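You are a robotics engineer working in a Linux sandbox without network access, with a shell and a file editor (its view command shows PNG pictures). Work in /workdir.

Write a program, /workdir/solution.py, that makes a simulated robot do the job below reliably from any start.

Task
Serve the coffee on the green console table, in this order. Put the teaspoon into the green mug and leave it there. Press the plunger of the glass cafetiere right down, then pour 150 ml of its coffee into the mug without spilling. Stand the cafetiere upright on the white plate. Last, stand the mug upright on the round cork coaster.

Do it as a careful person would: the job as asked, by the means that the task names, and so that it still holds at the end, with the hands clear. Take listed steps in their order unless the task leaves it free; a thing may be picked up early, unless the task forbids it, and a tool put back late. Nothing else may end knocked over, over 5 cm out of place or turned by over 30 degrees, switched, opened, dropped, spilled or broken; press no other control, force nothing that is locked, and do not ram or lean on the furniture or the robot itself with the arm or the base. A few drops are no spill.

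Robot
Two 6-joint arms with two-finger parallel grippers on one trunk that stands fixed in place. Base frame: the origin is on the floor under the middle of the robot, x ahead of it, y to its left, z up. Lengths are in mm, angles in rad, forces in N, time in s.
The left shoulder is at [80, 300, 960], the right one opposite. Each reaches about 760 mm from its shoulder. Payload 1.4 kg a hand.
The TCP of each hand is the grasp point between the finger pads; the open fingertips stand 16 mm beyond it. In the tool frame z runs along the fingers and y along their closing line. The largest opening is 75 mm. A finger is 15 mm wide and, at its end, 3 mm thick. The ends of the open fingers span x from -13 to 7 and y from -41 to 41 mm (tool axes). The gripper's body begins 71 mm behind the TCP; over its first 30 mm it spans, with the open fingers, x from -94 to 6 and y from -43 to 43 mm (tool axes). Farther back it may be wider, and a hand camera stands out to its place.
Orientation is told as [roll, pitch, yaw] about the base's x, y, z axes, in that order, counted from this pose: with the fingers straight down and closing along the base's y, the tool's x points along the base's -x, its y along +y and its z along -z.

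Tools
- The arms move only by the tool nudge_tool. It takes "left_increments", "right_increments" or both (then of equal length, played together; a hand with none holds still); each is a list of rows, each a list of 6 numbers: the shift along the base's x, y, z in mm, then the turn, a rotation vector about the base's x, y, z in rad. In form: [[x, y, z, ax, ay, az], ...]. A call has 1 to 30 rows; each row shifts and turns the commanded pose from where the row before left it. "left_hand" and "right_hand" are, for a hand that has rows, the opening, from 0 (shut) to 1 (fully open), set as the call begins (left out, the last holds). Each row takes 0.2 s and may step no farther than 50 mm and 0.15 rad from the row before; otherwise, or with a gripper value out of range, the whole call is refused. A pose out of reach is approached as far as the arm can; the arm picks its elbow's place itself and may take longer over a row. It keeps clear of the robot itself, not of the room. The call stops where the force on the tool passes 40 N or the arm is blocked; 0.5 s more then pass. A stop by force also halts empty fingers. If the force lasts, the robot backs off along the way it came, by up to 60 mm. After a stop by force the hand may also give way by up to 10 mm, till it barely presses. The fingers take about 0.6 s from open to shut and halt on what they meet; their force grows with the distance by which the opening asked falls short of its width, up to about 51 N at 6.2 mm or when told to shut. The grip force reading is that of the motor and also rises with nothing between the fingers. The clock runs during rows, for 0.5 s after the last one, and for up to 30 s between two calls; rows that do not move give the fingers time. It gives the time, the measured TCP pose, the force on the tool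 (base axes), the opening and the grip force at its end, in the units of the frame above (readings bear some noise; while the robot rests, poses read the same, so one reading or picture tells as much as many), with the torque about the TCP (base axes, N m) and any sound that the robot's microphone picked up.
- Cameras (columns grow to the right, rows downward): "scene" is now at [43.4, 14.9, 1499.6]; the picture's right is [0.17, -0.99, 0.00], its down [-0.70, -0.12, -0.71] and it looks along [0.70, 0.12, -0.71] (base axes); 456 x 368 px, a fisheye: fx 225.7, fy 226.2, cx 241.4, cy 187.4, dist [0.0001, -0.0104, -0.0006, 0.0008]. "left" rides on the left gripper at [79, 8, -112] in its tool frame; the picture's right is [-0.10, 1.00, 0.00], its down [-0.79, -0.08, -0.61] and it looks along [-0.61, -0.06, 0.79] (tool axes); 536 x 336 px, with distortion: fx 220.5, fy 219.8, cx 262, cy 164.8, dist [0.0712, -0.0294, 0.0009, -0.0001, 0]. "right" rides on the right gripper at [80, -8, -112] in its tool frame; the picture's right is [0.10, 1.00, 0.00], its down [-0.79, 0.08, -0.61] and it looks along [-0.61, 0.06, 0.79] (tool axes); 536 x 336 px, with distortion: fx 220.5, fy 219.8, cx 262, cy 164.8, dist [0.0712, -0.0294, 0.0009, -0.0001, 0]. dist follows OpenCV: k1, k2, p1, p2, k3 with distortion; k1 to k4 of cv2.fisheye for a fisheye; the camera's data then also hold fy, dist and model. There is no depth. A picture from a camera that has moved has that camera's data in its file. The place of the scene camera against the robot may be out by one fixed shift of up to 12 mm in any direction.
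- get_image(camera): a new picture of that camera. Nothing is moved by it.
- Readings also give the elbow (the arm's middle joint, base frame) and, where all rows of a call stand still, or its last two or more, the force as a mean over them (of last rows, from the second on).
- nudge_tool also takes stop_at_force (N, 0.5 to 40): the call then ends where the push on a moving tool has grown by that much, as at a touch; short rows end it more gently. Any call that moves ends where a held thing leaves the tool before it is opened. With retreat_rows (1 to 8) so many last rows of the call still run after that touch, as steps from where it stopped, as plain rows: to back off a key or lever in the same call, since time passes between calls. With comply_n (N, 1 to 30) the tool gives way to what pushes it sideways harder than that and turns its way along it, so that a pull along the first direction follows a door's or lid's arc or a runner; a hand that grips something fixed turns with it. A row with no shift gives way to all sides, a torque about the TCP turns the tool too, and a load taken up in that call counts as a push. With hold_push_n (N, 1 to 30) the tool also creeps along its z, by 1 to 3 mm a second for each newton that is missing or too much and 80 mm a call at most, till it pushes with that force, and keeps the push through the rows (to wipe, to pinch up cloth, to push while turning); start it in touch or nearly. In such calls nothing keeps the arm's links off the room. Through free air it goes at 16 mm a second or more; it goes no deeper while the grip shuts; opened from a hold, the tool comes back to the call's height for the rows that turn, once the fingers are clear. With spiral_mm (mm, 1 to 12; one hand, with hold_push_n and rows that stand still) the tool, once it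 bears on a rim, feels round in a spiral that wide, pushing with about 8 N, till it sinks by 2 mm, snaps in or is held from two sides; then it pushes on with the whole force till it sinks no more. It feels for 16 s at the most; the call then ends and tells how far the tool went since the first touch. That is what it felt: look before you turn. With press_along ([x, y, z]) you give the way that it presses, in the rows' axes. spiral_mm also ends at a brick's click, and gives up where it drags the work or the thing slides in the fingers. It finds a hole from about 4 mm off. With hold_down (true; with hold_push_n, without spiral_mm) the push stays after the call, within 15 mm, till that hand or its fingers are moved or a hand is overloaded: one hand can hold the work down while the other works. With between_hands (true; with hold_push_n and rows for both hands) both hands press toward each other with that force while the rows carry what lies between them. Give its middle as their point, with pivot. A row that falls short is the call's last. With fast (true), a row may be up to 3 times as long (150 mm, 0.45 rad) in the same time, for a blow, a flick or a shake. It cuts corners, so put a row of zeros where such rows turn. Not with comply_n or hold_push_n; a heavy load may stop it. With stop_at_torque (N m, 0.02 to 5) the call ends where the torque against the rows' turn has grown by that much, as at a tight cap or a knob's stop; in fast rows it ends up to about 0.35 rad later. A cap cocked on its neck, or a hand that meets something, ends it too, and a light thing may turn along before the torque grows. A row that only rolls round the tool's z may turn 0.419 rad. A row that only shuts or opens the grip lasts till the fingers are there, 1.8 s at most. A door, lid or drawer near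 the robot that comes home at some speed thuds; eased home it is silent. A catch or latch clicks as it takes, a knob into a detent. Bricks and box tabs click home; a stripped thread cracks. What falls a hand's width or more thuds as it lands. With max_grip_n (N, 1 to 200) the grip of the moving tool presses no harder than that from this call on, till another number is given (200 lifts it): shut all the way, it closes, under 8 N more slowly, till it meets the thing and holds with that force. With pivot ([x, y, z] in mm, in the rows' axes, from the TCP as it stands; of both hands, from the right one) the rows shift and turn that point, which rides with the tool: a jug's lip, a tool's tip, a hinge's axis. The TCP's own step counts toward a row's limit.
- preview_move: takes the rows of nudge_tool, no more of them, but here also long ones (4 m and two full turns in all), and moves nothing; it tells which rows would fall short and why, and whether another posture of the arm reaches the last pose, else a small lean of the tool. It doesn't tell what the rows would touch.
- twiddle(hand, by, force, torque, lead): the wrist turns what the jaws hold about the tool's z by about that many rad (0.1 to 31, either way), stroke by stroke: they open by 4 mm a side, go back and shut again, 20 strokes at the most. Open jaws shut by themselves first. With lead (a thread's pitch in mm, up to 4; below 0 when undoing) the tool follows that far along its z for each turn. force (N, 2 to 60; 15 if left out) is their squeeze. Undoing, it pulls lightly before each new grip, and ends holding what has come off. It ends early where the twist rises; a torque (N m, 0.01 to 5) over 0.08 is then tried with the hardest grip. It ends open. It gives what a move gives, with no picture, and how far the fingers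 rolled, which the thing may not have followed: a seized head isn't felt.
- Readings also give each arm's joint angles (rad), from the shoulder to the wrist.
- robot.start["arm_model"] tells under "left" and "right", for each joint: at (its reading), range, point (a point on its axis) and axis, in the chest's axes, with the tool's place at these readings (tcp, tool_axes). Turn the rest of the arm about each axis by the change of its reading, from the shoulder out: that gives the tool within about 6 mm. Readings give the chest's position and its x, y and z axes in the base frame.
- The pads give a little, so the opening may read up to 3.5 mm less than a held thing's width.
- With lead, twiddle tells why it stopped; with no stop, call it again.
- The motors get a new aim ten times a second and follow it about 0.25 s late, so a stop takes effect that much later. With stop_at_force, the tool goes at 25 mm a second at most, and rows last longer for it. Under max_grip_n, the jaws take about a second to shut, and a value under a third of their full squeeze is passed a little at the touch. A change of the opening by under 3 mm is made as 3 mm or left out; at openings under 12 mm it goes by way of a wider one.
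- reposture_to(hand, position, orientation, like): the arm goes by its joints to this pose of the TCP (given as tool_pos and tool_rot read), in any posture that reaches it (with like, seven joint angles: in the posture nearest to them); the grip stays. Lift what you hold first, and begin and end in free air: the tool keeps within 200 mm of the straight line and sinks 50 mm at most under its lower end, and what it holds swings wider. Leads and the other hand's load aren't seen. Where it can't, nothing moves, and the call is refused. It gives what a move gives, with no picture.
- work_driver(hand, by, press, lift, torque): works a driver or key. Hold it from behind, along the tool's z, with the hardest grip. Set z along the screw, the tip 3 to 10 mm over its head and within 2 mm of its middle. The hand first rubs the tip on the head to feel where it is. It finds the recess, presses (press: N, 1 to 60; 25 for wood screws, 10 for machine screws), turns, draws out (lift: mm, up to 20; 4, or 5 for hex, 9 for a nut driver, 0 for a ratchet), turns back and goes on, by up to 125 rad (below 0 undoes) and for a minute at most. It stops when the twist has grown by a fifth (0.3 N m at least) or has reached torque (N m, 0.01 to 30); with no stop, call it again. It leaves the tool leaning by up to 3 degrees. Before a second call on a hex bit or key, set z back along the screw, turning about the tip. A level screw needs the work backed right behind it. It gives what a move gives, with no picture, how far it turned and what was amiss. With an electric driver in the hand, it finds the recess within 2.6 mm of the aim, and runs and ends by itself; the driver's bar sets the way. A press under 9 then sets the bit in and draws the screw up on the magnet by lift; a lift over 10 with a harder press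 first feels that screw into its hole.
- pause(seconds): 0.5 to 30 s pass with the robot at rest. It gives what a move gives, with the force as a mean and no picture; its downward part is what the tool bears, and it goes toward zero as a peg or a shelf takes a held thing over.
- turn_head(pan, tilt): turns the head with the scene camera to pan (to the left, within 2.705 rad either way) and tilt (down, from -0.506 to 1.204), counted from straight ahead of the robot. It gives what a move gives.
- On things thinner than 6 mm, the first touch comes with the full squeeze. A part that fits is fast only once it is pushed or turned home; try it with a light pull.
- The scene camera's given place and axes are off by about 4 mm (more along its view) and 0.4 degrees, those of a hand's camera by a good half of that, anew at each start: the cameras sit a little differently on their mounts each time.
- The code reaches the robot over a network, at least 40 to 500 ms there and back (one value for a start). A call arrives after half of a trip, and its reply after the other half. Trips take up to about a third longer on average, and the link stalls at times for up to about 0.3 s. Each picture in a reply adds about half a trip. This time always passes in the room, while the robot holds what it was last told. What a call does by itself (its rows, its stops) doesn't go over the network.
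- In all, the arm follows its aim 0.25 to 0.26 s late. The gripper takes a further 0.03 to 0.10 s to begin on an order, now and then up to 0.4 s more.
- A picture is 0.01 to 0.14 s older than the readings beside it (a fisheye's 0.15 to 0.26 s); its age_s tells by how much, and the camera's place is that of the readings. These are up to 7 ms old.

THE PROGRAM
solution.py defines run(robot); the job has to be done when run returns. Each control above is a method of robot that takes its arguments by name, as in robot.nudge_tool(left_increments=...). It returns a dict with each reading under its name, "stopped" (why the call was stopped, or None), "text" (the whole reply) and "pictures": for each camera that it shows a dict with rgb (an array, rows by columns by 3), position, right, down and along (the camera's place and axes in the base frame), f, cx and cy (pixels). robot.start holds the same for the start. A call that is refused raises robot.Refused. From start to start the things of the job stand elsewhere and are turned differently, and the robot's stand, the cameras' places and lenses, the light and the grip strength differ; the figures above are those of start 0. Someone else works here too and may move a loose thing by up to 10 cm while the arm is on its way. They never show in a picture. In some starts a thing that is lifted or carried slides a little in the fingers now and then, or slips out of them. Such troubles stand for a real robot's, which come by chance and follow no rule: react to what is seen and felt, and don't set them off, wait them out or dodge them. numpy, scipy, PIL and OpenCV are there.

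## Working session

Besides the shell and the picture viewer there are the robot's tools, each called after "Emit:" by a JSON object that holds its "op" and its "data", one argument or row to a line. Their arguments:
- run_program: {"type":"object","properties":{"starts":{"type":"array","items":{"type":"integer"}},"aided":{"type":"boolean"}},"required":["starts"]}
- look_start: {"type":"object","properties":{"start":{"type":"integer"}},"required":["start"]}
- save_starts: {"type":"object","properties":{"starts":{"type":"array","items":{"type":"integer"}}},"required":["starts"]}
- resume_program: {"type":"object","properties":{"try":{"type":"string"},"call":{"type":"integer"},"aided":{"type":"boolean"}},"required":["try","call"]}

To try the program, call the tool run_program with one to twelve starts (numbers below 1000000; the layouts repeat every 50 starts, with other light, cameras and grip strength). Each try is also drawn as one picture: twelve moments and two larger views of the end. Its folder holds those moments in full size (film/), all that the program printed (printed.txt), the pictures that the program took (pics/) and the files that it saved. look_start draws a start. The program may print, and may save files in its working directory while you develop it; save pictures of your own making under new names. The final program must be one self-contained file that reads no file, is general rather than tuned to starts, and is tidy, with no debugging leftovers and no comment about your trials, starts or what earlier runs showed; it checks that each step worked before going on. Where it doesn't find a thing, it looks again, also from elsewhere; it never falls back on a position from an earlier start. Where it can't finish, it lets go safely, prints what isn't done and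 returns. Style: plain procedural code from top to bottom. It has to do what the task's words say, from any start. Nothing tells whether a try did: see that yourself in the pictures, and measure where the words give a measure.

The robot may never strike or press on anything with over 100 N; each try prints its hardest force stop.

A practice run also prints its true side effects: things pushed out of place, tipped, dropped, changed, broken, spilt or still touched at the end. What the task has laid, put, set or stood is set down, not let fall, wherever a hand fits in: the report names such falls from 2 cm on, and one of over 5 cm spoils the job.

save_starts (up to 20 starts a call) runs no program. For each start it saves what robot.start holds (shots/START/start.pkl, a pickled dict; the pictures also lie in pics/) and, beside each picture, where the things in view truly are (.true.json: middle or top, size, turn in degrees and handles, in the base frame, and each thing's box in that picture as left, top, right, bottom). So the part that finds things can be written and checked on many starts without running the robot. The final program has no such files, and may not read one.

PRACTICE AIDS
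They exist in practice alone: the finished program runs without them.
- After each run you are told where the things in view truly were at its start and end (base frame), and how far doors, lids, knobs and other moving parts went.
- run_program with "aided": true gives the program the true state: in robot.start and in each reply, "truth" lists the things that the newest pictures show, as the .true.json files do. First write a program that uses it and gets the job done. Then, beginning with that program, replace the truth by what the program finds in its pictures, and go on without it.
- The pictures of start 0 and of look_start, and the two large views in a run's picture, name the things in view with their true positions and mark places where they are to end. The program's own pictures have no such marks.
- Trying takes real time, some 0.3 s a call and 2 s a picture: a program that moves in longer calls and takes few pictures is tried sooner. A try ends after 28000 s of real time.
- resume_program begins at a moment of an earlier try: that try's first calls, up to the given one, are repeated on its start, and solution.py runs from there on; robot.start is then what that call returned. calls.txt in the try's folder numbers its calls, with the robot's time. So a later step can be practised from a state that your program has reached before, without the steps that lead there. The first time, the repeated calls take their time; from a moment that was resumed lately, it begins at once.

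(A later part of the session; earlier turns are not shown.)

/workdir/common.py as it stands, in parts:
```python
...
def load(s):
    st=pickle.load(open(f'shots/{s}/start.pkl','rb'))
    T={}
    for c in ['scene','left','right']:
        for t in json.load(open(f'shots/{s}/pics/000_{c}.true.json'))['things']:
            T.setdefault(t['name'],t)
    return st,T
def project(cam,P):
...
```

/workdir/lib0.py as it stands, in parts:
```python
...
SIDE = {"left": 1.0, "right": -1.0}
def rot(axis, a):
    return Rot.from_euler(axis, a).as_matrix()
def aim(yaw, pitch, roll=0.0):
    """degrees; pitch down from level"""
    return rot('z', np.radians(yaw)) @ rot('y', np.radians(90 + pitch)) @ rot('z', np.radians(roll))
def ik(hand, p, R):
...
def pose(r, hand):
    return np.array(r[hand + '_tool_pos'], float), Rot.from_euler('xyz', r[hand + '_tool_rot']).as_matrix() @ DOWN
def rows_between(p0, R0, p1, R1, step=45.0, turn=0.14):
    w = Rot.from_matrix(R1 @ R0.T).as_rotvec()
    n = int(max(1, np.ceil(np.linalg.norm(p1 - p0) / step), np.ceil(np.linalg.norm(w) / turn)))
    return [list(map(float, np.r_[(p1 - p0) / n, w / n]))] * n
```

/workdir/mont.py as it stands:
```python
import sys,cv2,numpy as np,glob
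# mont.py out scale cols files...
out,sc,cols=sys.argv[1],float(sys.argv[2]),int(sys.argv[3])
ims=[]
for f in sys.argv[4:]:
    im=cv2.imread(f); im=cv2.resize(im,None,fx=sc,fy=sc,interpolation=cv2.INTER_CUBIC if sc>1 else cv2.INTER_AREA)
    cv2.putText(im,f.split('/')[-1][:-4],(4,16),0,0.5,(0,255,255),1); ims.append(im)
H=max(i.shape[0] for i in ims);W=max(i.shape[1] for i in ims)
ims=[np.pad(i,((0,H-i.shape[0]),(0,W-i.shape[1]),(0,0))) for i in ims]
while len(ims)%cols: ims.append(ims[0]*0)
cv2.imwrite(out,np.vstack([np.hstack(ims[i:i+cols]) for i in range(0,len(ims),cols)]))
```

View /workdir/v/a.png

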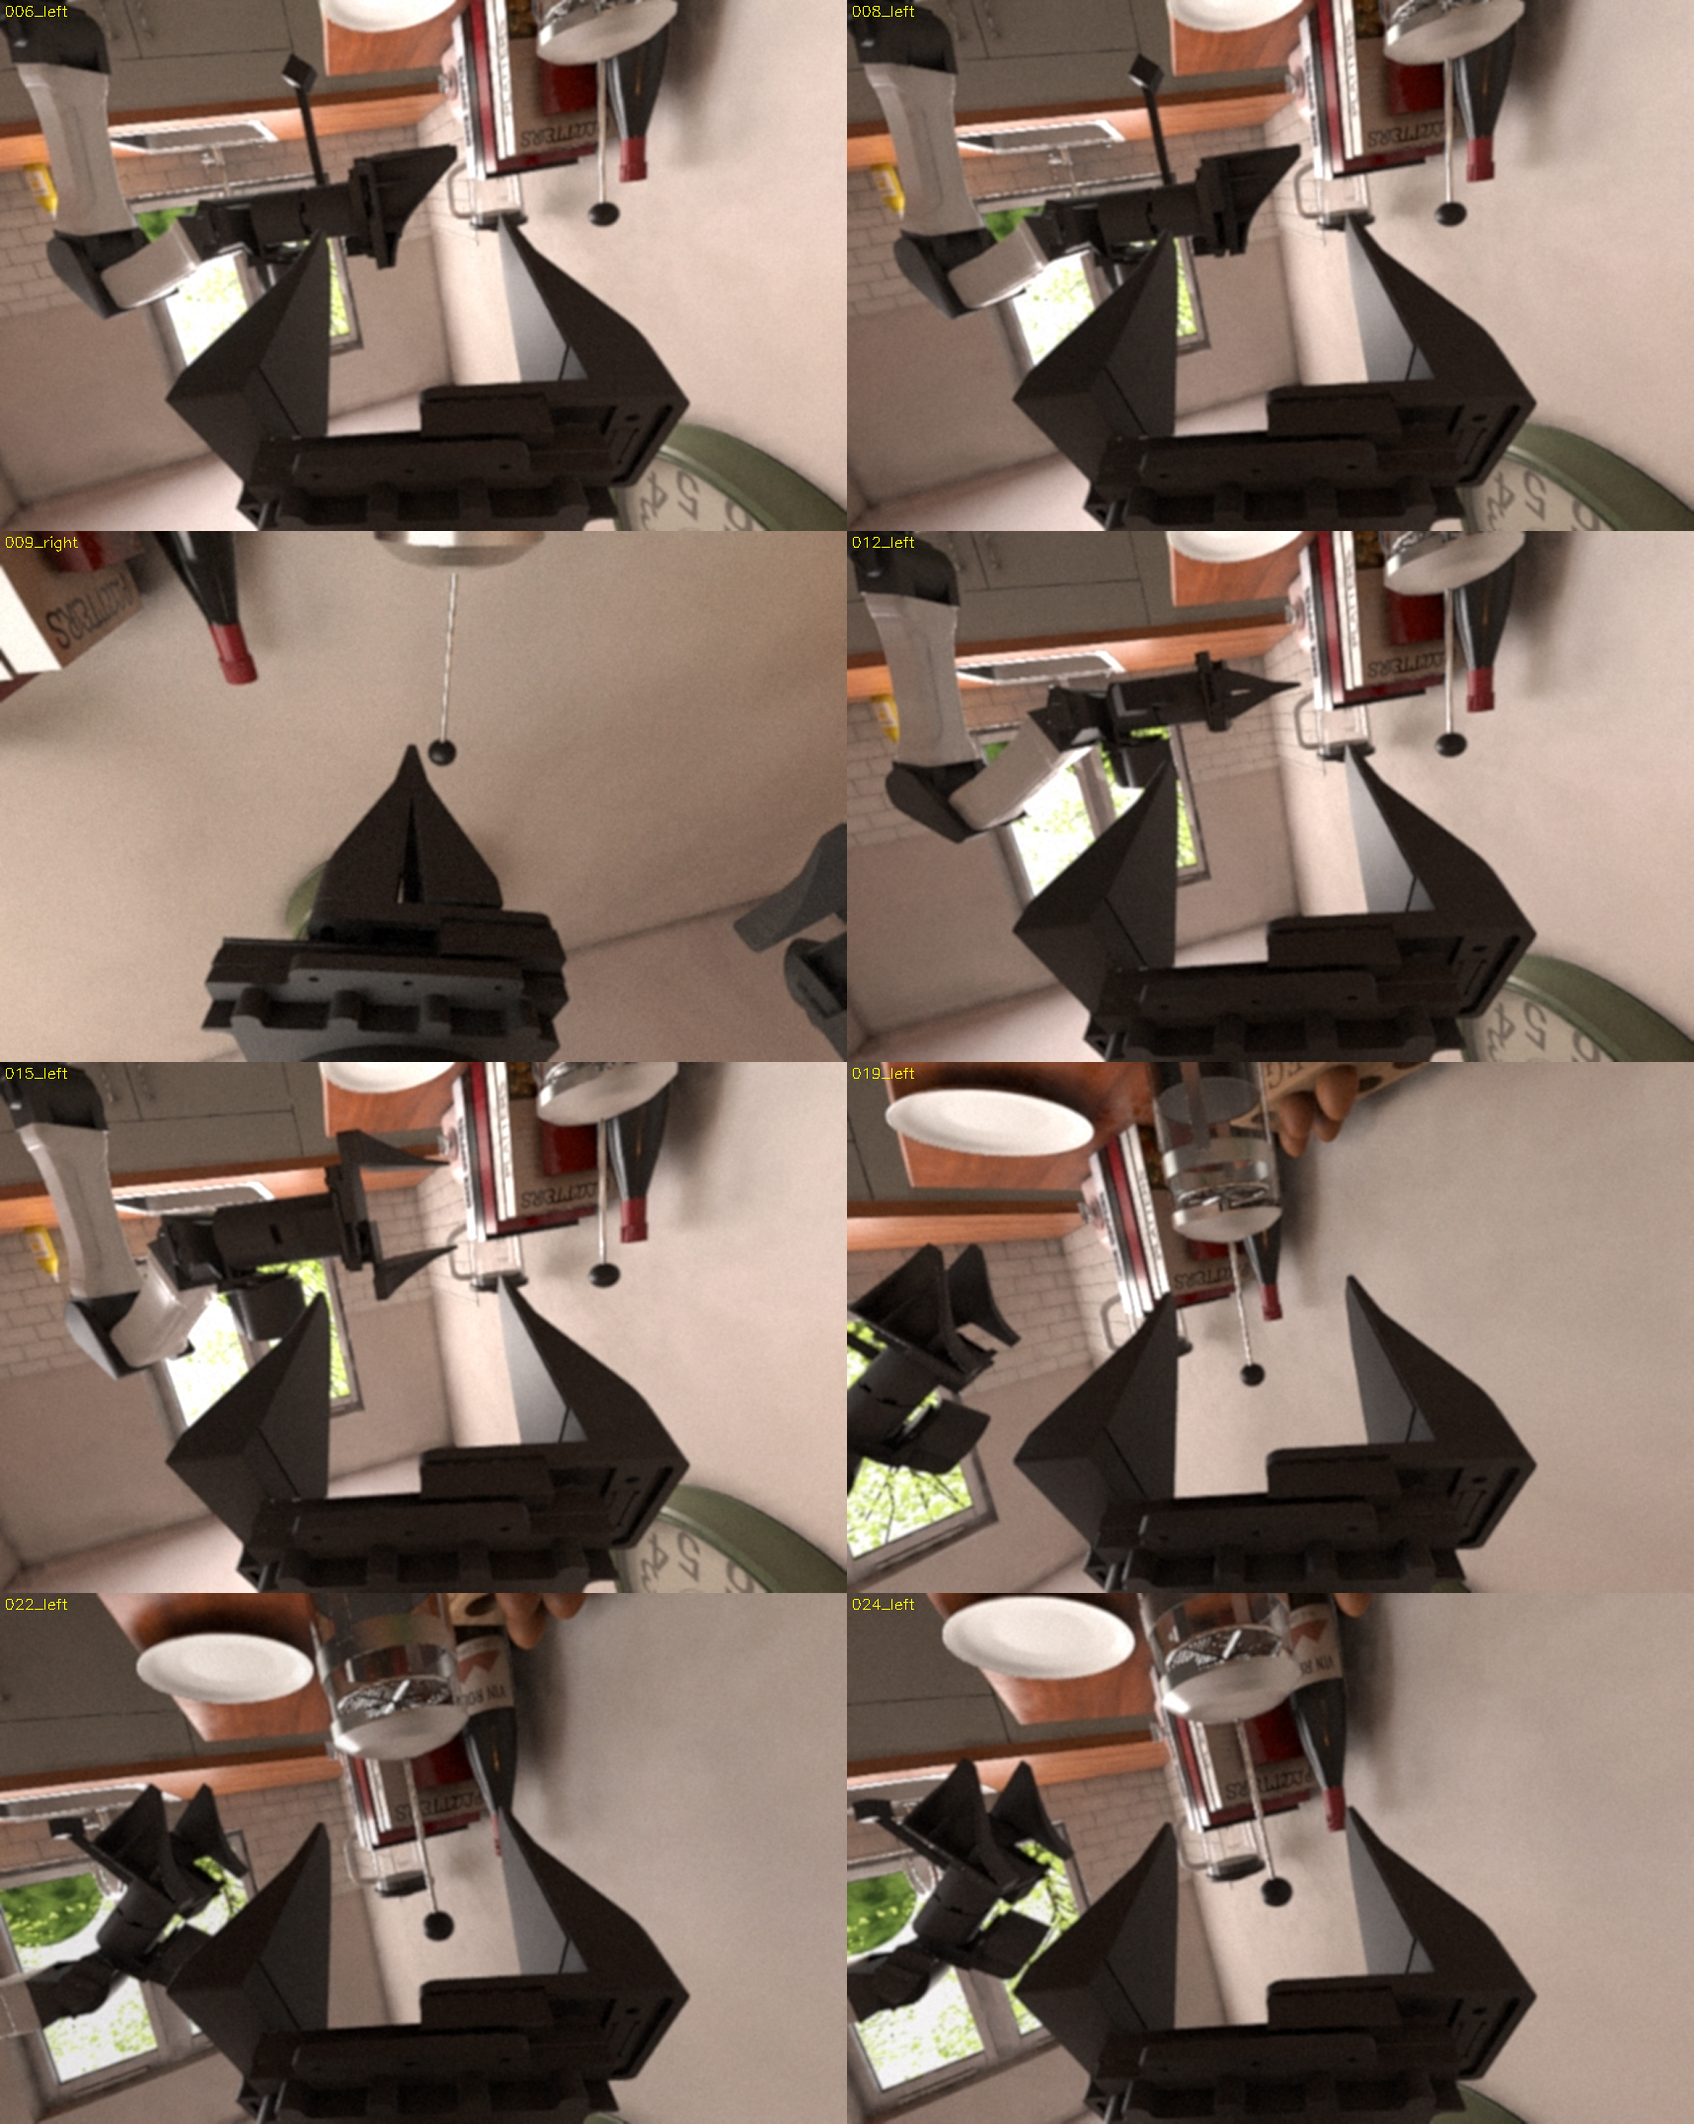

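```bash
cd /workdir; cat >> common.py <<'E'
def pic(path):
    c=json.load(open(path[:-4]+'.json'));c={k:(np.array(v) if isinstance(v,list) else v) for k,v in c.items()}
    c['rgb']=cv2.imread(path)[:,:,::-1].copy();return c
def planeview(cam,O,U,V,ur,vr,res=0.5,grid=20,gain=1):
    a,b=np.meshgrid(np.arange(ur[0],ur[1],res),np.arange(vr[1],vr[0],-res))
    uv=project(cam,np.array(O)+a.reshape(-1,1)*U+b.reshape(-1,1)*V).astype('f4')
    im=cv2.remap(cam['rgb'],uv[:,0].reshape(a.shape),uv[:,1].reshape(a.shape),cv2.INTER_CUBIC)[:,:,::-1]
    im=(255*(im/255.)**(1/gain)).astype('u1').copy()
    if grid:
      for u in range(int(np.ceil(ur[0]/grid))*grid,ur[1],grid):
        x=int((u-ur[0])/res);cv2.putText(im,str(u),(x-10,12),0,0.35,(0,255,255),1)
        for v in range(int(np.ceil(vr[0]/grid))*grid,vr[1],grid):
            y=int((vr[1]-v)/res);cv2.circle(im,(x,y),1,(0,255,0),-1);cv2.putText(im,str(v),(0,y+4),0,0.35,(0,255,255),1)
    return im
E
python3 -c "
from common import *
from lib0 import *
d='runs/006_start0/pics/'
R=aim(15,0);p=np.array([459,-91.5,1154.5])
a=planeview(pic(d+'008_left.png'),p,R[:,2],-R[:,0],(-300,60),(-120,140),gain=1.6)
R=aim(15,0,-90)
b=planeview(pic(d+'015_left.png'),p,R[:,2],R[:,1],(-300,60),(-120,140),gain=1.6)
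cv2.imwrite('v/a.png',np.hstack([a,b]))
"
```

```text
(no output)
```

View /workdir/v/a.png

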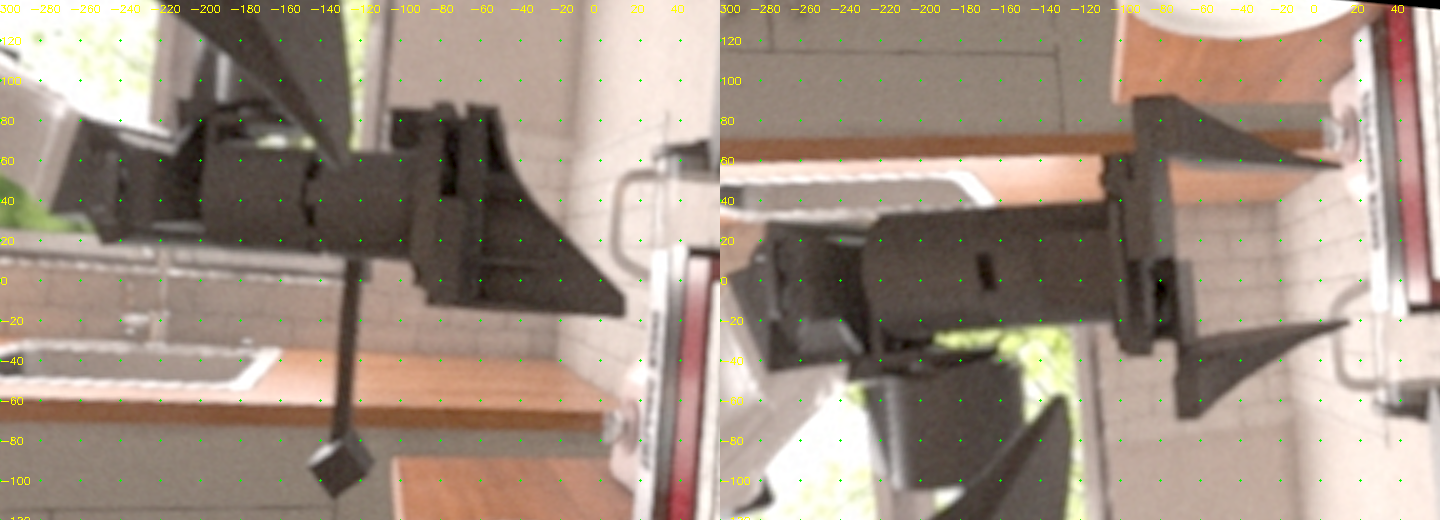

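```bash
cd /workdir
python3 -c "
from common import *
from lib0 import *
h=np.array([np.cos(np.radians(-86)),np.sin(np.radians(-86)),0]);Z=np.array([0,0,1.])
a=planeview(pic('runs/006_start0/pics/027_right.png'),[584,-28,912],h,Z,(-90,140),(-30,250),res=.4,gain=1.3)
b=planeview(pic('runs/005_start0/pics/007_right.png'),[584,-28,912],h,Z,(-90,140),(-30,250),res=.4,gain=1.3)
h=np.array([np.cos(np.radians(-50)),np.sin(np.radians(-50)),0])
c=planeview(pic('runs/005_start0/pics/007_right.png'),[600,178,912],h,Z,(-90,140),(-30,250),res=.4,gain=1.3)
cv2.imwrite('v/a.png',np.hstack([a,b,c]))
"
```

```text
(no output)
```

View /workdir/v/a.png

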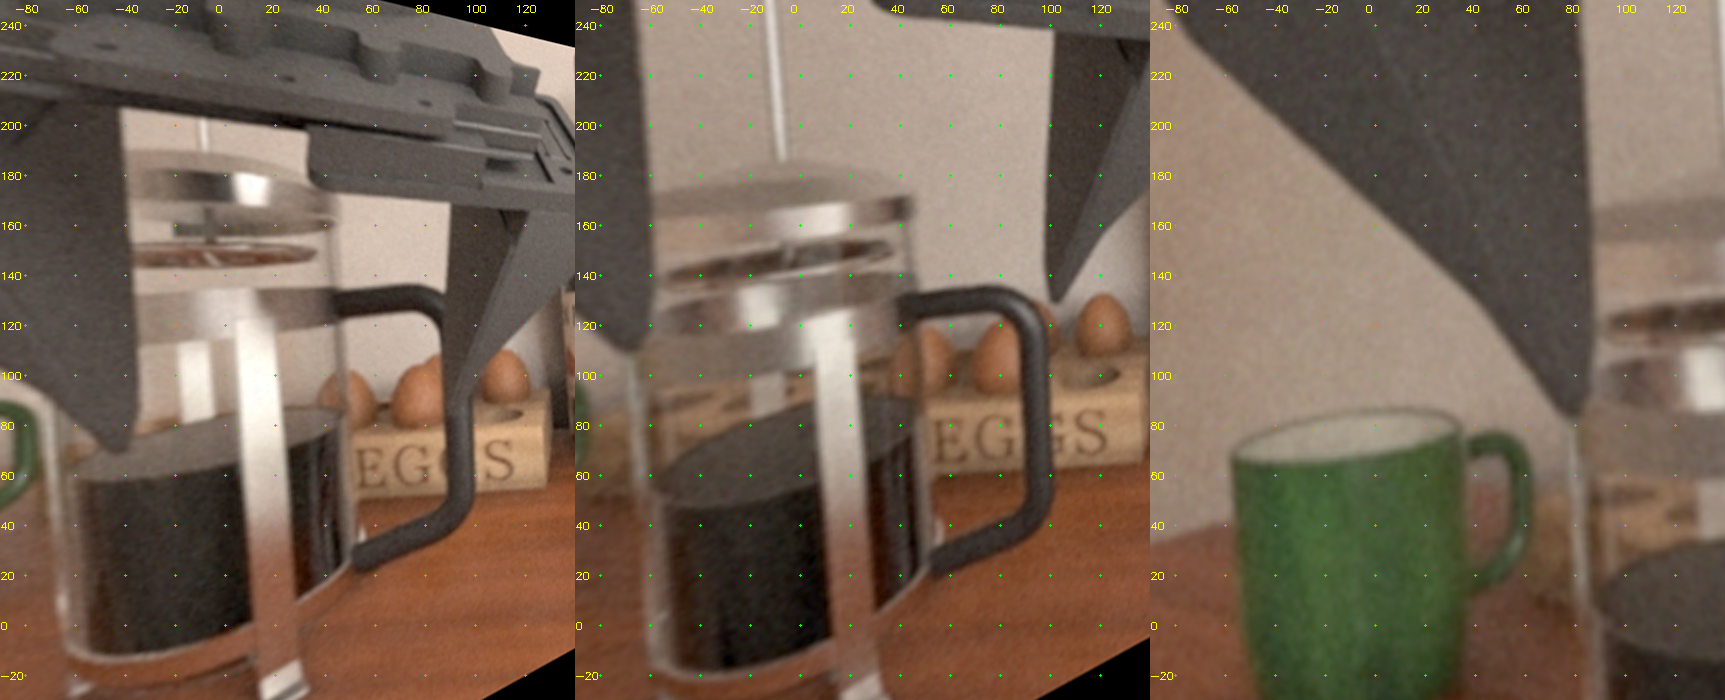

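```bash
cd /workdir; cat > elib.py <<'E'
Z=np.array([0,0,1.])
def hv(a): return np.array([np.cos(np.radians(a)),np.sin(np.radians(a)),0])
class X:
    def __init__(s,robot):
        s.robot=robot;s.r=robot.start;s.cmd={h:pose(s.r,h) for h in SIDE};s.T={};s.upd(s.r)
    def upd(s,r):
        for t in r.get('truth',[]): s.T[t['name']]=t
    def go(s,h,p,R,step=45,turn=.14,**k):
        p=np.array(p,float);q,d=ik(h,p,R)
        if d>512 or abs(q[3])>1.5 or abs(q[4])>1.5 or abs(q[5])>2.03: print('BAD',q,d)
        rows=rows_between(*s.cmd[h],p,R,step,turn)
        for i in range(0,len(rows),30):
            r=s.robot.nudge_tool(**{h+'_increments':rows[i:i+30]},**k)
            if r['stopped']: break
        s.cmd[h]=(p,R);s.r=r;s.upd(r)
        m=pose(r,h)
        print(h[0],'t',r['time'],'p',m[0],'err',m[0]-p,np.degrees(Rot.from_matrix(m[1]@R.T).as_rotvec()).round(1),r['stopped'],'F',r[h+'_force'],r[h+'_torque'],'gap',r[h+'_finger_gap'],r[h+'_gripper_force'],'d%d'%d,r.get('sound',''))
        return r
    def look(s,c,*names):
        r=s.robot.get_image(camera=c);s.upd(r)
        for n in names:
            t=s.T.get(n,{});print('    ',n,{k:t[k] for k in t if k in('centre','yaw','tilt','now','handles') or k not in('name','size','box','foot_top_z','moves','axis','shut_open')})
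        return r
E
cat > e1.py <<'E'
def run(robot):
    x=X(robot);go=x.go;cmd=x.cmd
    go('right',cmd['right'][0]+[-30,0,120],cmd['right'][1])
    go('left',cmd['left'][0]+[-30,0,120],cmd['left'][1])
    K=np.array(x.T['cafetiere plunger']['handles'][0]);A=K*[1,1,0]+912*Z
    m=x.T['green mug'];M=np.array(m['centre'])*[1,1,0]-20.5*hv(m['yaw'])+912*Z
    R=aim(22,10)
    go('right',K-80*R[:,2],R);x.look('right')
    go('right',K,R,20);x.look('right')
    go('right',K,R,right_hand=0,max_grip_n=40);x.look('right','cafetiere','cafetiere plunger')
    for d in [30,60,90,110,120,130,140]:
        go('right',K-d*Z,R,5);x.look('scene','cafetiere','cafetiere plunger')
    go('right',K-118*Z,R,5)
    go('right',K-118*Z,R,right_hand=1)
    go('right',K-90*Z-100*R[:,2],R);x.look('scene','cafetiere','cafetiere plunger')
    c=x.T['cafetiere'];hd=c['yaw'];A=np.array(c['centre'])*[1,1,0]-28*hv(hd)+912*Z
    R=aim(hd+180,20);G=A+72*hv(hd)+108*Z
    go('right',G+70*hv(hd)+80*Z,R)
    go('right',G+70*hv(hd),R);x.look('right')
    go('right',G,R,15);x.look('right','cafetiere')
    go('right',G,R,right_hand=0,max_grip_n=200);go('right',G,R);x.look('right','cafetiere')
    go('right',G+60*Z,R,10);x.look('right','cafetiere','cafetiere lid','cafetiere plunger')
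    robot.pause(seconds=3);x.look('scene','cafetiere','cafetiere lid')
    go('left',M+[-60,110,110],aim(-20,40,-90));x.look('left')
    # lip
    ax=hv(hd+180);left=np.cross(Z,ax)
    L0=A+46*left+167*Z
    for tilt,up in [(0,135),(20,105),(40,70),(55,40),(60,35),(63,30),(66,30),(69,30),(72,30),(75,30),(50,50),(0,135)]:
        Q=rot('z',np.radians(-14))@Rot.from_rotvec(-ax*np.radians(tilt)).as_matrix()
        L=M+(100+up)*Z-(15+max(0,55-tilt)*.8)*left
        go('right',L+Q@(G-L0),Q@R,15,.04)
        if tilt>=55: robot.pause(seconds=1.5)
        x.look('left','cafetiere','cafetiere lid','cafetiere plunger','green mug')
        if tilt in(40,66,75):x.look('scene');x.look('right')
    print(x.r['text'])
E
cat lib0.py elib.py e1.py > solution.py
```

```text
(no output)
```

Emit:
{"op": "run_program", "data": {
  "starts": [11],
  "aided": true
}}

```text
start 11: the program ran to its end; ended at 105 s after 77 calls; force stops 0; side effects: green mug tipped; cafetiere tipped; spilled 96 ml or g; cafetiere is still touched; something was spilt; picture: runs/007_start11/film.png
truly, at the start (base frame, mm): teaspoon middle [434.0, 69.0, 919.0], turned -62.0 degrees; green mug middle [609.0, 84.0, 962.0], turned -16.0 degrees; cafetiere plunger middle [601.0, -83.0, 1115.0], slid to 0.2 (shut 0.0, open 118.0); cafetiere middle [583.0, -104.0, 996.0], turned -131.0 degrees; side plate middle [492.0, -344.0, 922.0], turned 12.0 degrees; coaster middle [450.0, 291.0, 915.0], turned -9.0 degrees; middle console drawer middle [547.0, -190.0, 808.0], slid to 0.0 (shut 0.0, open 270.0); left console drawer middle [547.0, 126.0, 808.0], slid to 0.0 (shut 0.0, open 270.0); right console drawer middle [547.0, -507.0, 808.0], slid to 0.0 (shut 0.0, open 270.0);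 cafetiere lid middle [601.0, -83.0, 1094.0], turned -131.0 degrees; colander middle [590.0, 145.0, 604.0], turned -145.0 degrees; mixing bowl middle [590.0, 145.0, 578.0], turned -180.0 degrees
truly, at the end (base frame, mm): teaspoon middle [434.0, 69.0, 919.0], turned -62.0 degrees; green mug middle [614.0, 90.0, 958.0], turned -24.0 degrees; cafetiere plunger middle [625.0, -20.0, 1014.0], slid to 110.3 (shut 0.0, open 118.0); cafetiere middle [602.0, -35.0, 1025.0], turned -149.0 degrees; side plate middle [492.0, -344.0, 922.0], turned 12.0 degrees; coaster middle [450.0, 291.0, 915.0], turned -9.0 degrees; cafetiere lid middle [669.0, 18.0, 1079.0], turned -149.0 degrees; egg middle [735.0, -53.0, 968.0], turned 180.0 degrees; egg middle [735.0, -108.0, 968.0], turned 180.0 degrees; egg rack middle [762.0, -25.0, 933.0], turned -180.0 degrees; left console drawer middle [547.0, 126.0, 808.0], slid to 0.0 (shut 0.0, open 270.0); egg middle [789.0, -108.0, 968.0], turned -180.0 degrees; egg middle [789.0, -163.0, 968.0], turned -180.0 degrees; wine bottle middle [785.0, -255.0, 1072.0], turned -130.0 degrees; middle console drawer middle [547.0, -190.0, 808.0], slid to 0.0 (shut 0.0, open 270.0); wine cap middle [785.0, -255.0, 1222.0], turned -130.0 degrees
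truly, parts that move: cafetiere plunger slides from 0 (shut) to 118 (open) mm: 0.2 at the start, 0.2 to 110.3 on the way, 110.3 at the end; middle console drawer slides from 0 (shut) to 270 (open) mm: 0 at the start, 0 to 0 on the way, 0 at the end; left console drawer slides from 0 (shut) to 270 (open) mm: 0 at the start, 0 to 0 on the way, 0 at the end; right console drawer slides from 0 (shut) to 270 (open) mm: 0 at the start, 0 to 0 on the way, 0 at the end
, 'handles': [[669.0, 53.0, 963.0]]}
r t 91.8 p [ 583.6  -23.5 1044.7] err [  0.569  -5.451 -26.462] [ 1.6  4.6 -1.3] None F [-0.1, -0.8, -4.5] [0.58, 0.13, -0.19] gap 12.0 58.2 d382 
     cafetiere {'centre': [603.0, -51.0, 1035.0], 'yaw': 177.0, 'tilt': 74, 'handles': [[539.0, -44.0, 1051.0]]}
     cafetiere lid {'centre': [641.0, 41.0, 1056.0], 'yaw': 177.0, 'tilt': 74}
     cafetiere plunger {'centre': [632.0, -42.0, 1031.0], 'handles': [[645.0, 76.0, 1066.0]], 'now': 110.0}
     green mug {'centre': [616.0, 74.0, 964.0], 'yaw': -19.0, 'tilt': 13, 'handles': [[669.0, 54.0, 964.0]]}
r t 98.8 p [ 588.2  -32.7 1024.5] err [ -1.345  -7.331 -34.814] [-5.3  3.5 -0.8] None F [1.4, 1.5, -3.7] [-0.39, -0.06, 0.0] gap 11.7 58.4 d399 
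     cafetiere {'centre': [606.0, -57.0, 1007.0], 'yaw': -180.0, 'tilt': 68, 'handles': [[547.0, -53.0, 1037.0]]}
     cafetiere lid {'centre': [648.0, 33.0, 1033.0], 'yaw': -180.0, 'tilt': 68}
     cafetiere plunger {'centre': [633.0, -47.0, 999.0], 'handles': [[654.0, 65.0, 1046.0]], 'now': 110.2}
     green mug {'centre': [613.0, 87.0, 958.0], 'yaw': -21.0, 'tilt': 39, 'handles': [[659.0, 67.0, 933.0]]}
r t 104.6 p [ 599.3  -37.6 1063.5] err [ -3.98   -9.791 -24.5  ] [-2.9  3.5 -1.6] None F [-1.3, -1.4, -3.5] [-0.15, 0.11, 0.0] gap 11.7 58.4 d455 
     cafetiere {'centre': [602.0, -35.0, 1025.0], 'yaw': -149.0, 'tilt': 42, 'handles': [[562.0, -59.0, 1072.0]]}
     cafetiere lid {'centre': [669.0, 18.0, 1079.0], 'yaw': -149.0, 'tilt': 42}
     cafetiere plunger {'centre': [625.0, -20.0, 1014.0], 'handles': [[687.0, 34.0, 1106.0]], 'now': 110.3}
     green mug {'centre': [614.0, 90.0, 958.0], 'yaw': -24.0, 'tilt': 38, 'handles': [[659.0, 68.0, 933.0]]}
time: 104.6
left_tool_pos: [527.3, 200.3, 1025.8]
left_tool_rot: [-0.874, -0.002, 1.217]
left_force: [-1.4, 0.5, 1.8]
left_torque: [0.0, 0.02, -0.05]
left_finger_gap: 75.0
left_gripper_force: 0.1
left_joint angles: [0.04, 0.147, 0.0, 1.822, 0.323, 1.332, 1.363]
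left_elbow: [118.0, 297.9, 1221.1]
right_tool_pos: [599.3, -37.6, 1063.5]
right_tool_rot: [-0.014, -1.142, 0.614]
right_force: [-1.3, -1.4, -3.5]
right_torque: [-0.15, 0.11, 0.0]
right_finger_gap: 11.7
right_gripper_force: 58.4
right_joint angles: [0.412, 0.513, 0.0, 1.243, 0.25, 1.4, -0.086]
right_elbow: [196.9, -239.9, 1189.9]
right joints allow a turn about the tool's z of: [2.094, -1.92]
chest position: [0.1, 0.0, 960.0]
chest axes: [[1.0, 0.0, -0.0001], [0.0, 1.0, 0.0], [0.0001, 0.0, 1.0]]
head pan, tilt: [-0.014, 0.703]
```

```bash
cd /workdir; cut -c1-175 runs/007_start11/printed.txt | grep -v "green mug\|lid" | head -62; ls runs/007_start11/pics | grep png | tr '\n' ' '
```

```text
r t 1.3 p [ 274.6 -300.  1001. ] err [-1.2  0.1 -3.3] [-0.   0.6  0.1] None F [-0.3, 0.3, -3.4] [-0.03, -0.1, 0.04] gap 75.0 0.1 d372 
l t 2.8 p [ 276.7  300.4 1001.5] err [-0.3  0.2 -3.6] [ 0.   0.8 -0.1] None F [0.1, 1.3, -2.6] [-0.01, -0.09, -0.03] gap 75.0 0.0 d372 
r t 6.0 p [ 526.5 -114.9 1252.7] err [-1.452 -2.387 -0.192] [ 0.1  0.2 -0.4] None F [-3.0, -1.2, -4.0] [0.03, 0.02, -0.04] gap 75.0 0.1 d455 
r t 8.4 p [ 598.4  -84.6 1242. ] err [-2.6 -1.6  3. ] [ 0.4 -0.4 -0.3] None F [-4.8, -1.4, -4.9] [0.05, -0.04, 0.0] gap 75.0 0.1 d493 
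r t 12.0 p [ 600.7  -84.7 1244.1] err [-0.3 -1.7  5.1] [ 0.2 -0.9 -0.3] None F [0.6, 0.4, 0.6] [0.02, -0.09, -0.02] gap 0.0 7.8 d493 
     cafetiere {'centre': [583.0, -104.0, 996.0], 'yaw': -131.0, 'tilt': 0, 'handles': [[540.0, -154.0, 1000.0]]}
     cafetiere plunger {'centre': [601.0, -83.0, 1110.0], 'handles': [[601.0, -83.0, 1234.0]], 'now': 5.4}
r t 14.6 p [ 601.3  -84.3 1237.9] err [ 0.3 -1.3 28.9] [ 1.7 -4.6 -0.3] None F [6.3, 2.2, 7.4] [-0.01, 0.04, -0.02] gap 0.0 8.0 d472 
     cafetiere {'centre': [583.0, -104.0, 996.0], 'yaw': -131.0, 'tilt': 0, 'handles': [[540.0, -154.0, 1000.0]]}
     cafetiere plunger {'centre': [601.0, -83.0, 1106.0], 'handles': [[601.0, -83.0, 1229.0]], 'now': 10.0}
r t 17.2 p [ 601.8  -84.6 1211.1] err [ 0.8 -1.6 32.1] [ 1.9 -5.  -0.3] None F [2.3, 1.4, 4.4] [0.01, -0.05, -0.02] gap 0.0 7.8 d451 
     cafetiere {'centre': [583.0, -104.0, 996.0], 'yaw': -131.0, 'tilt': 0, 'handles': [[540.0, -154.0, 1000.0]]}
     cafetiere plunger {'centre': [601.0, -83.0, 1080.0], 'handles': [[601.0, -83.0, 1203.0]], 'now': 35.9}
r t 19.8 p [ 602.   -83.2 1181.2] err [ 1.  -0.2 32.2] [ 1.8 -4.8 -0.2] None F [1.2, 0.5, 3.9] [-0.03, -0.02, -0.04] gap 0.0 7.7 d431 
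     cafetiere {'centre': [583.0, -104.0, 996.0], 'yaw': -131.0, 'tilt': 0, 'handles': [[540.0, -154.0, 1000.0]]}
     cafetiere plunger {'centre': [601.0, -83.0, 1050.0], 'handles': [[601.0, -83.0, 1173.0]], 'now': 66.1}
r t 21.9 p [ 602.6  -82.9 1163.5] err [ 1.6  0.1 34.5] [ 1.9 -5.1 -0.2] None F [3.5, 1.3, 5.0] [-0.05, 0.01, -0.01] gap 0.0 8.0 d419 
     cafetiere {'centre': [583.0, -104.0, 996.0], 'yaw': -131.0, 'tilt': 0, 'handles': [[540.0, -154.0, 1000.0]]}
     cafetiere plunger {'centre': [601.0, -83.0, 1032.0], 'handles': [[601.0, -83.0, 1156.0]], 'now': 83.3}
r t 23.7 p [ 602.8  -82.5 1154.5] err [ 1.8  0.5 35.5] [ 2.  -5.1 -0.1] None F [1.3, -0.5, 6.3] [-0.05, 0.01, -0.02] gap 0.0 7.9 d413 
     cafetiere {'centre': [583.0, -104.0, 996.0], 'yaw': -131.0, 'tilt': 0, 'handles': [[540.0, -154.0, 1000.0]]}
     cafetiere plunger {'centre': [601.0, -83.0, 1023.0], 'handles': [[601.0, -83.0, 1147.0]], 'now': 92.4}
r t 25.5 p [ 602.8  -82.6 1145.2] err [ 1.8  0.4 36.2] [ 2.  -5.3 -0. ] None F [1.1, 0.4, 5.5] [-0.01, -0.01, -0.02] gap 0.0 8.1 d407 
     cafetiere {'centre': [583.0, -104.0, 996.0], 'yaw': -131.0, 'tilt': 0, 'handles': [[540.0, -154.0, 1000.0]]}
     cafetiere plunger {'centre': [601.0, -83.0, 1014.0], 'handles': [[601.0, -83.0, 1138.0]], 'now': 101.6}
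r t 27.3 p [ 602.6  -82.2 1138.3] err [ 1.6  0.8 39.3] [ 2.2 -5.6  0.1] None F [2.1, 0.5, 5.8] [-0.07, 0.07, 0.03] gap 0.0 8.3 d402 
     cafetiere {'centre': [583.0, -104.0, 996.0], 'yaw': -131.0, 'tilt': 0, 'handles': [[540.0, -154.0, 1000.0]]}
     cafetiere plunger {'centre': [601.0, -83.0, 1007.0], 'handles': [[601.0, -83.0, 1131.0]], 'now': 108.6}
r t 29.7 p [ 601.1  -83.2 1139.2] err [ 0.1 -0.2 18.2] [ 1.1 -3.  -0.1] None F [0.6, -0.9, 0.6] [0.03, -0.11, -0.02] gap 0.0 8.4 d414 
r t 31.1 p [ 599.   -79.8 1131.2] err [-2.   3.2 10.2] [ 0.7 -1.4  0.5] None F [-2.9, -0.3, -0.1] [0.06, -0.09, 0.03] gap 74.4 0.0 d414 
r t 32.6 p [ 511.7 -116.9 1171.1] err [2.01  2.992 4.735] [ 0.5 -1.1  0.4] None F [3.1, 0.5, 3.3] [0.05, -0.09, 0.05] gap 74.4 0.0 d374 
     cafetiere {'centre': [583.0, -103.0, 996.0], 'yaw': -130.0, 'tilt': 0, 'handles': [[540.0, -154.0, 1000.0]]}
     cafetiere plunger {'centre': [601.0, -82.0, 1006.0], 'handles': [[601.0, -82.0, 1130.0]], 'now': 109.8}
r t 34.8 p [ 508.  -189.7 1099.1] err [-1.722  0.629 -0.9  ] [ 0.   0.2 -0.3] None F [-5.8, 0.9, -4.0] [0.04, -0.04, -0.09] gap 74.4 0.0 d388 
r t 36.0 p [ 510.1 -189.1 1025.1] err [0.378 1.229 5.1  ] [ 0.  -0.3 -0.4] None F [0.9, 0.0, 3.6] [-0.02, 0.19, -0.03] gap 74.4 0.0 d336 
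r t 38.4 p [ 551.1 -138.4 1019.3] err [-3.617 -1.694 -0.7  ] [-0.1  0.4  0. ] None F [-4.2, -2.2, -3.2] [-0.03, -0.05, 0.1] gap 74.4 0.1 d373 
     cafetiere {'centre': [583.0, -103.0, 996.0], 'yaw': -130.0, 'tilt': 0, 'handles': [[540.0, -154.0, 1000.0]]}
r t 40.8 p [ 553.9 -140.3 1019.5] err [-0.817 -3.594 -0.5  ] [-0.1  0.3 -0.8] None F [-4.0, -0.5, 1.4] [0.43, -0.05, -0.13] gap 12.0 58.0 d373 
r t 41.9 p [ 553.9 -140.3 1019.5] err [-0.817 -3.594 -0.5  ] [-0.1  0.4 -0.9] None F [-2.4, -1.1, -0.3] [0.23, -0.02, -0.05] gap 12.0 57.9 d373 
     cafetiere {'centre': [581.0, -103.0, 996.0], 'yaw': -132.0, 'tilt': 0, 'handles': [[537.0, -153.0, 1000.0]]}
r t 44.5 p [ 542.2 -144.5 1031.4] err [-12.517  -7.794 -48.6  ] [-2.8  8.3 -1.6] None F [-0.6, 0.3, -6.8] [-0.24, -0.01, 0.0] gap 12.0 58.4 d407 
     cafetiere {'centre': [569.0, -108.0, 1001.0], 'yaw': -132.0, 'tilt': 4, 'handles': [[525.0, -157.0, 1010.0]]}
     cafetiere plunger {'centre': [588.0, -87.0, 1009.0], 'handles': [[596.0, -82.0, 1133.0]], 'now': 109.8}
     cafetiere {'centre': [569.0, -108.0, 1001.0], 'yaw': -132.0, 'tilt': 4, 'handles': [[525.0, -156.0, 1011.0]]}
l t 52.5 p [ 527.4  201.  1027.8] err [-1.894  1.349  5.8  ] [ 0.1 -0.4 -0.2] None F [-5.0, 1.3, -0.8] [0.04, -0.02, -0.08] gap 75.0 0.1 d362 
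r t 55.5 p [ 601.6  -49.2 1063.9] err [ -1.68  -21.391 -24.1  ] [-3.7  3.6 -2.2] None F [-7.7, -6.9, -6.1] [-0.26, 0.12, 0.11] gap 11.7 58.2 d455 
     cafetiere {'centre': [604.0, -48.0, 1025.0], 'yaw': -150.0, 'tilt': 43, 'handles': [[563.0, -70.0, 1073.0]]}
     cafetiere plunger {'centre': [627.0, -33.0, 1014.0], 'handles': [[692.0, 19.0, 1105.0]], 'now': 109.9}
r t 58.7 p [ 584.2  -22.4 1063.5] err [-17.053   9.206 -13.791] [0.6 5.8 1.8] None F [0.8, 2.3, 5.5] [-0.16, 0.97, -0.02] gap 11.7 58.2 d436 
     cafetiere {'centre': [589.0, -24.0, 1028.0], 'yaw': -157.0, 'tilt': 46, 'handles': [[544.0, -41.0, 1073.0]]}
     cafetiere plunger {'centre': [612.0, -9.0, 1017.0], 'handles': [[658.0, 67.0, 1103.0]], 'now': 109.9}
r t 61.9 p [ 586.6  -17.  1047.9] err [ -8.132  12.215 -18.472] [0.7 4.1 2.6] None F [1.5, 2.7, 1.1] [0.17, 0.33, 0.03] gap 11.7 57.8 d412 
     cafetiere {'centre': [600.0, -28.0, 1021.0], 'yaw': -169.0, 'tilt': 55, 'handles': [[545.0, -36.0, 1057.0]]}
     cafetiere plunger {'centre': [625.0, -16.0, 1012.0], 'handles': [[649.0, 83.0, 1083.0]], 'now': 109.9}
r t 65.7 p [ 582.8  -19.8 1037.8] err [ -3.652   2.957 -18.04 ] [2.7 4.2 0.4] None F [0.9, 0.7, 0.1] [0.69, 0.21, 0.02] gap 11.7 58.4 d392 
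     cafetiere {'centre': [600.0, -38.0, 1015.0], 'yaw': -175.0, 'tilt': 58, 'handles': [[540.0, -39.0, 1044.0]]}
     cafetiere plunger {'centre': [627.0, -27.0, 1010.0], 'handles': [[647.0, 76.0, 1075.0]], 'now': 109.9}
r t 70.1 p [ 584.9  -23.3 1037.8] err [ -1.188  -1.044 -19.537] [ 2.8  3.9 -0.7] None F [1.8, -0.5, 1.0] [0.67, 0.2, -0.05] gap 12.0 58.0 d389 
     cafetiere {'centre': [603.0, -44.0, 1019.0], 'yaw': -178.0, 'tilt': 61, 'handles': [[542.0, -43.0, 1044.0]]}
     cafetiere plunger {'centre': [631.0, -35.0, 1014.0], 'handles': [[649.0, 72.0, 1073.0]], 'now': 110.0}
r t 74.2 p [ 586.   -25.1 1038.1] err [  0.29   -3.364 -18.101] [ 2.9  3.8 -0.9] None F [4.8, 0.1, -0.6] [0.68, 0.2, -0.08] gap 12.0 58.1 d386 
     cafetiere {'centre': [605.0, -49.0, 1020.0], 'yaw': -180.0, 'tilt': 64, 'handles': [[543.0, -46.0, 1044.0]]}
000_left.png 000_right.png 000_scene.png 005_right.png 007_right.png 010_right.png 012_scene.png 014_scene.png 016_scene.png 018_scene.png 020_scene.png 022_scene.png 024_scene.png 028_scene.png 031_right.png 034_right.png 037_right.png 040_right.png 042_scene.png 044_left.png 047_left.png 049_left.png 052_left.png 053_scene.png 054_right.png 058_left.png 061_left.png 065_left.png 069_left.png 070_scene.png 071_right.png 074_left.png 078_left.png 082_left.png 083_scene.png 084_right.png 086_left.png 089_left.png 
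```

```bash
cd /workdir
cd runs/007_start11/pics; python3 /workdir/mont.py /workdir/v/a.png 1 3 007_right.png 010_right.png 031_right.png 034_right.png 037_right.png 040_right.png 044_left.png 049_left.png 053_scene.png 069_left.png 078_left.png 071_right.png
```

```text
(no output)
```

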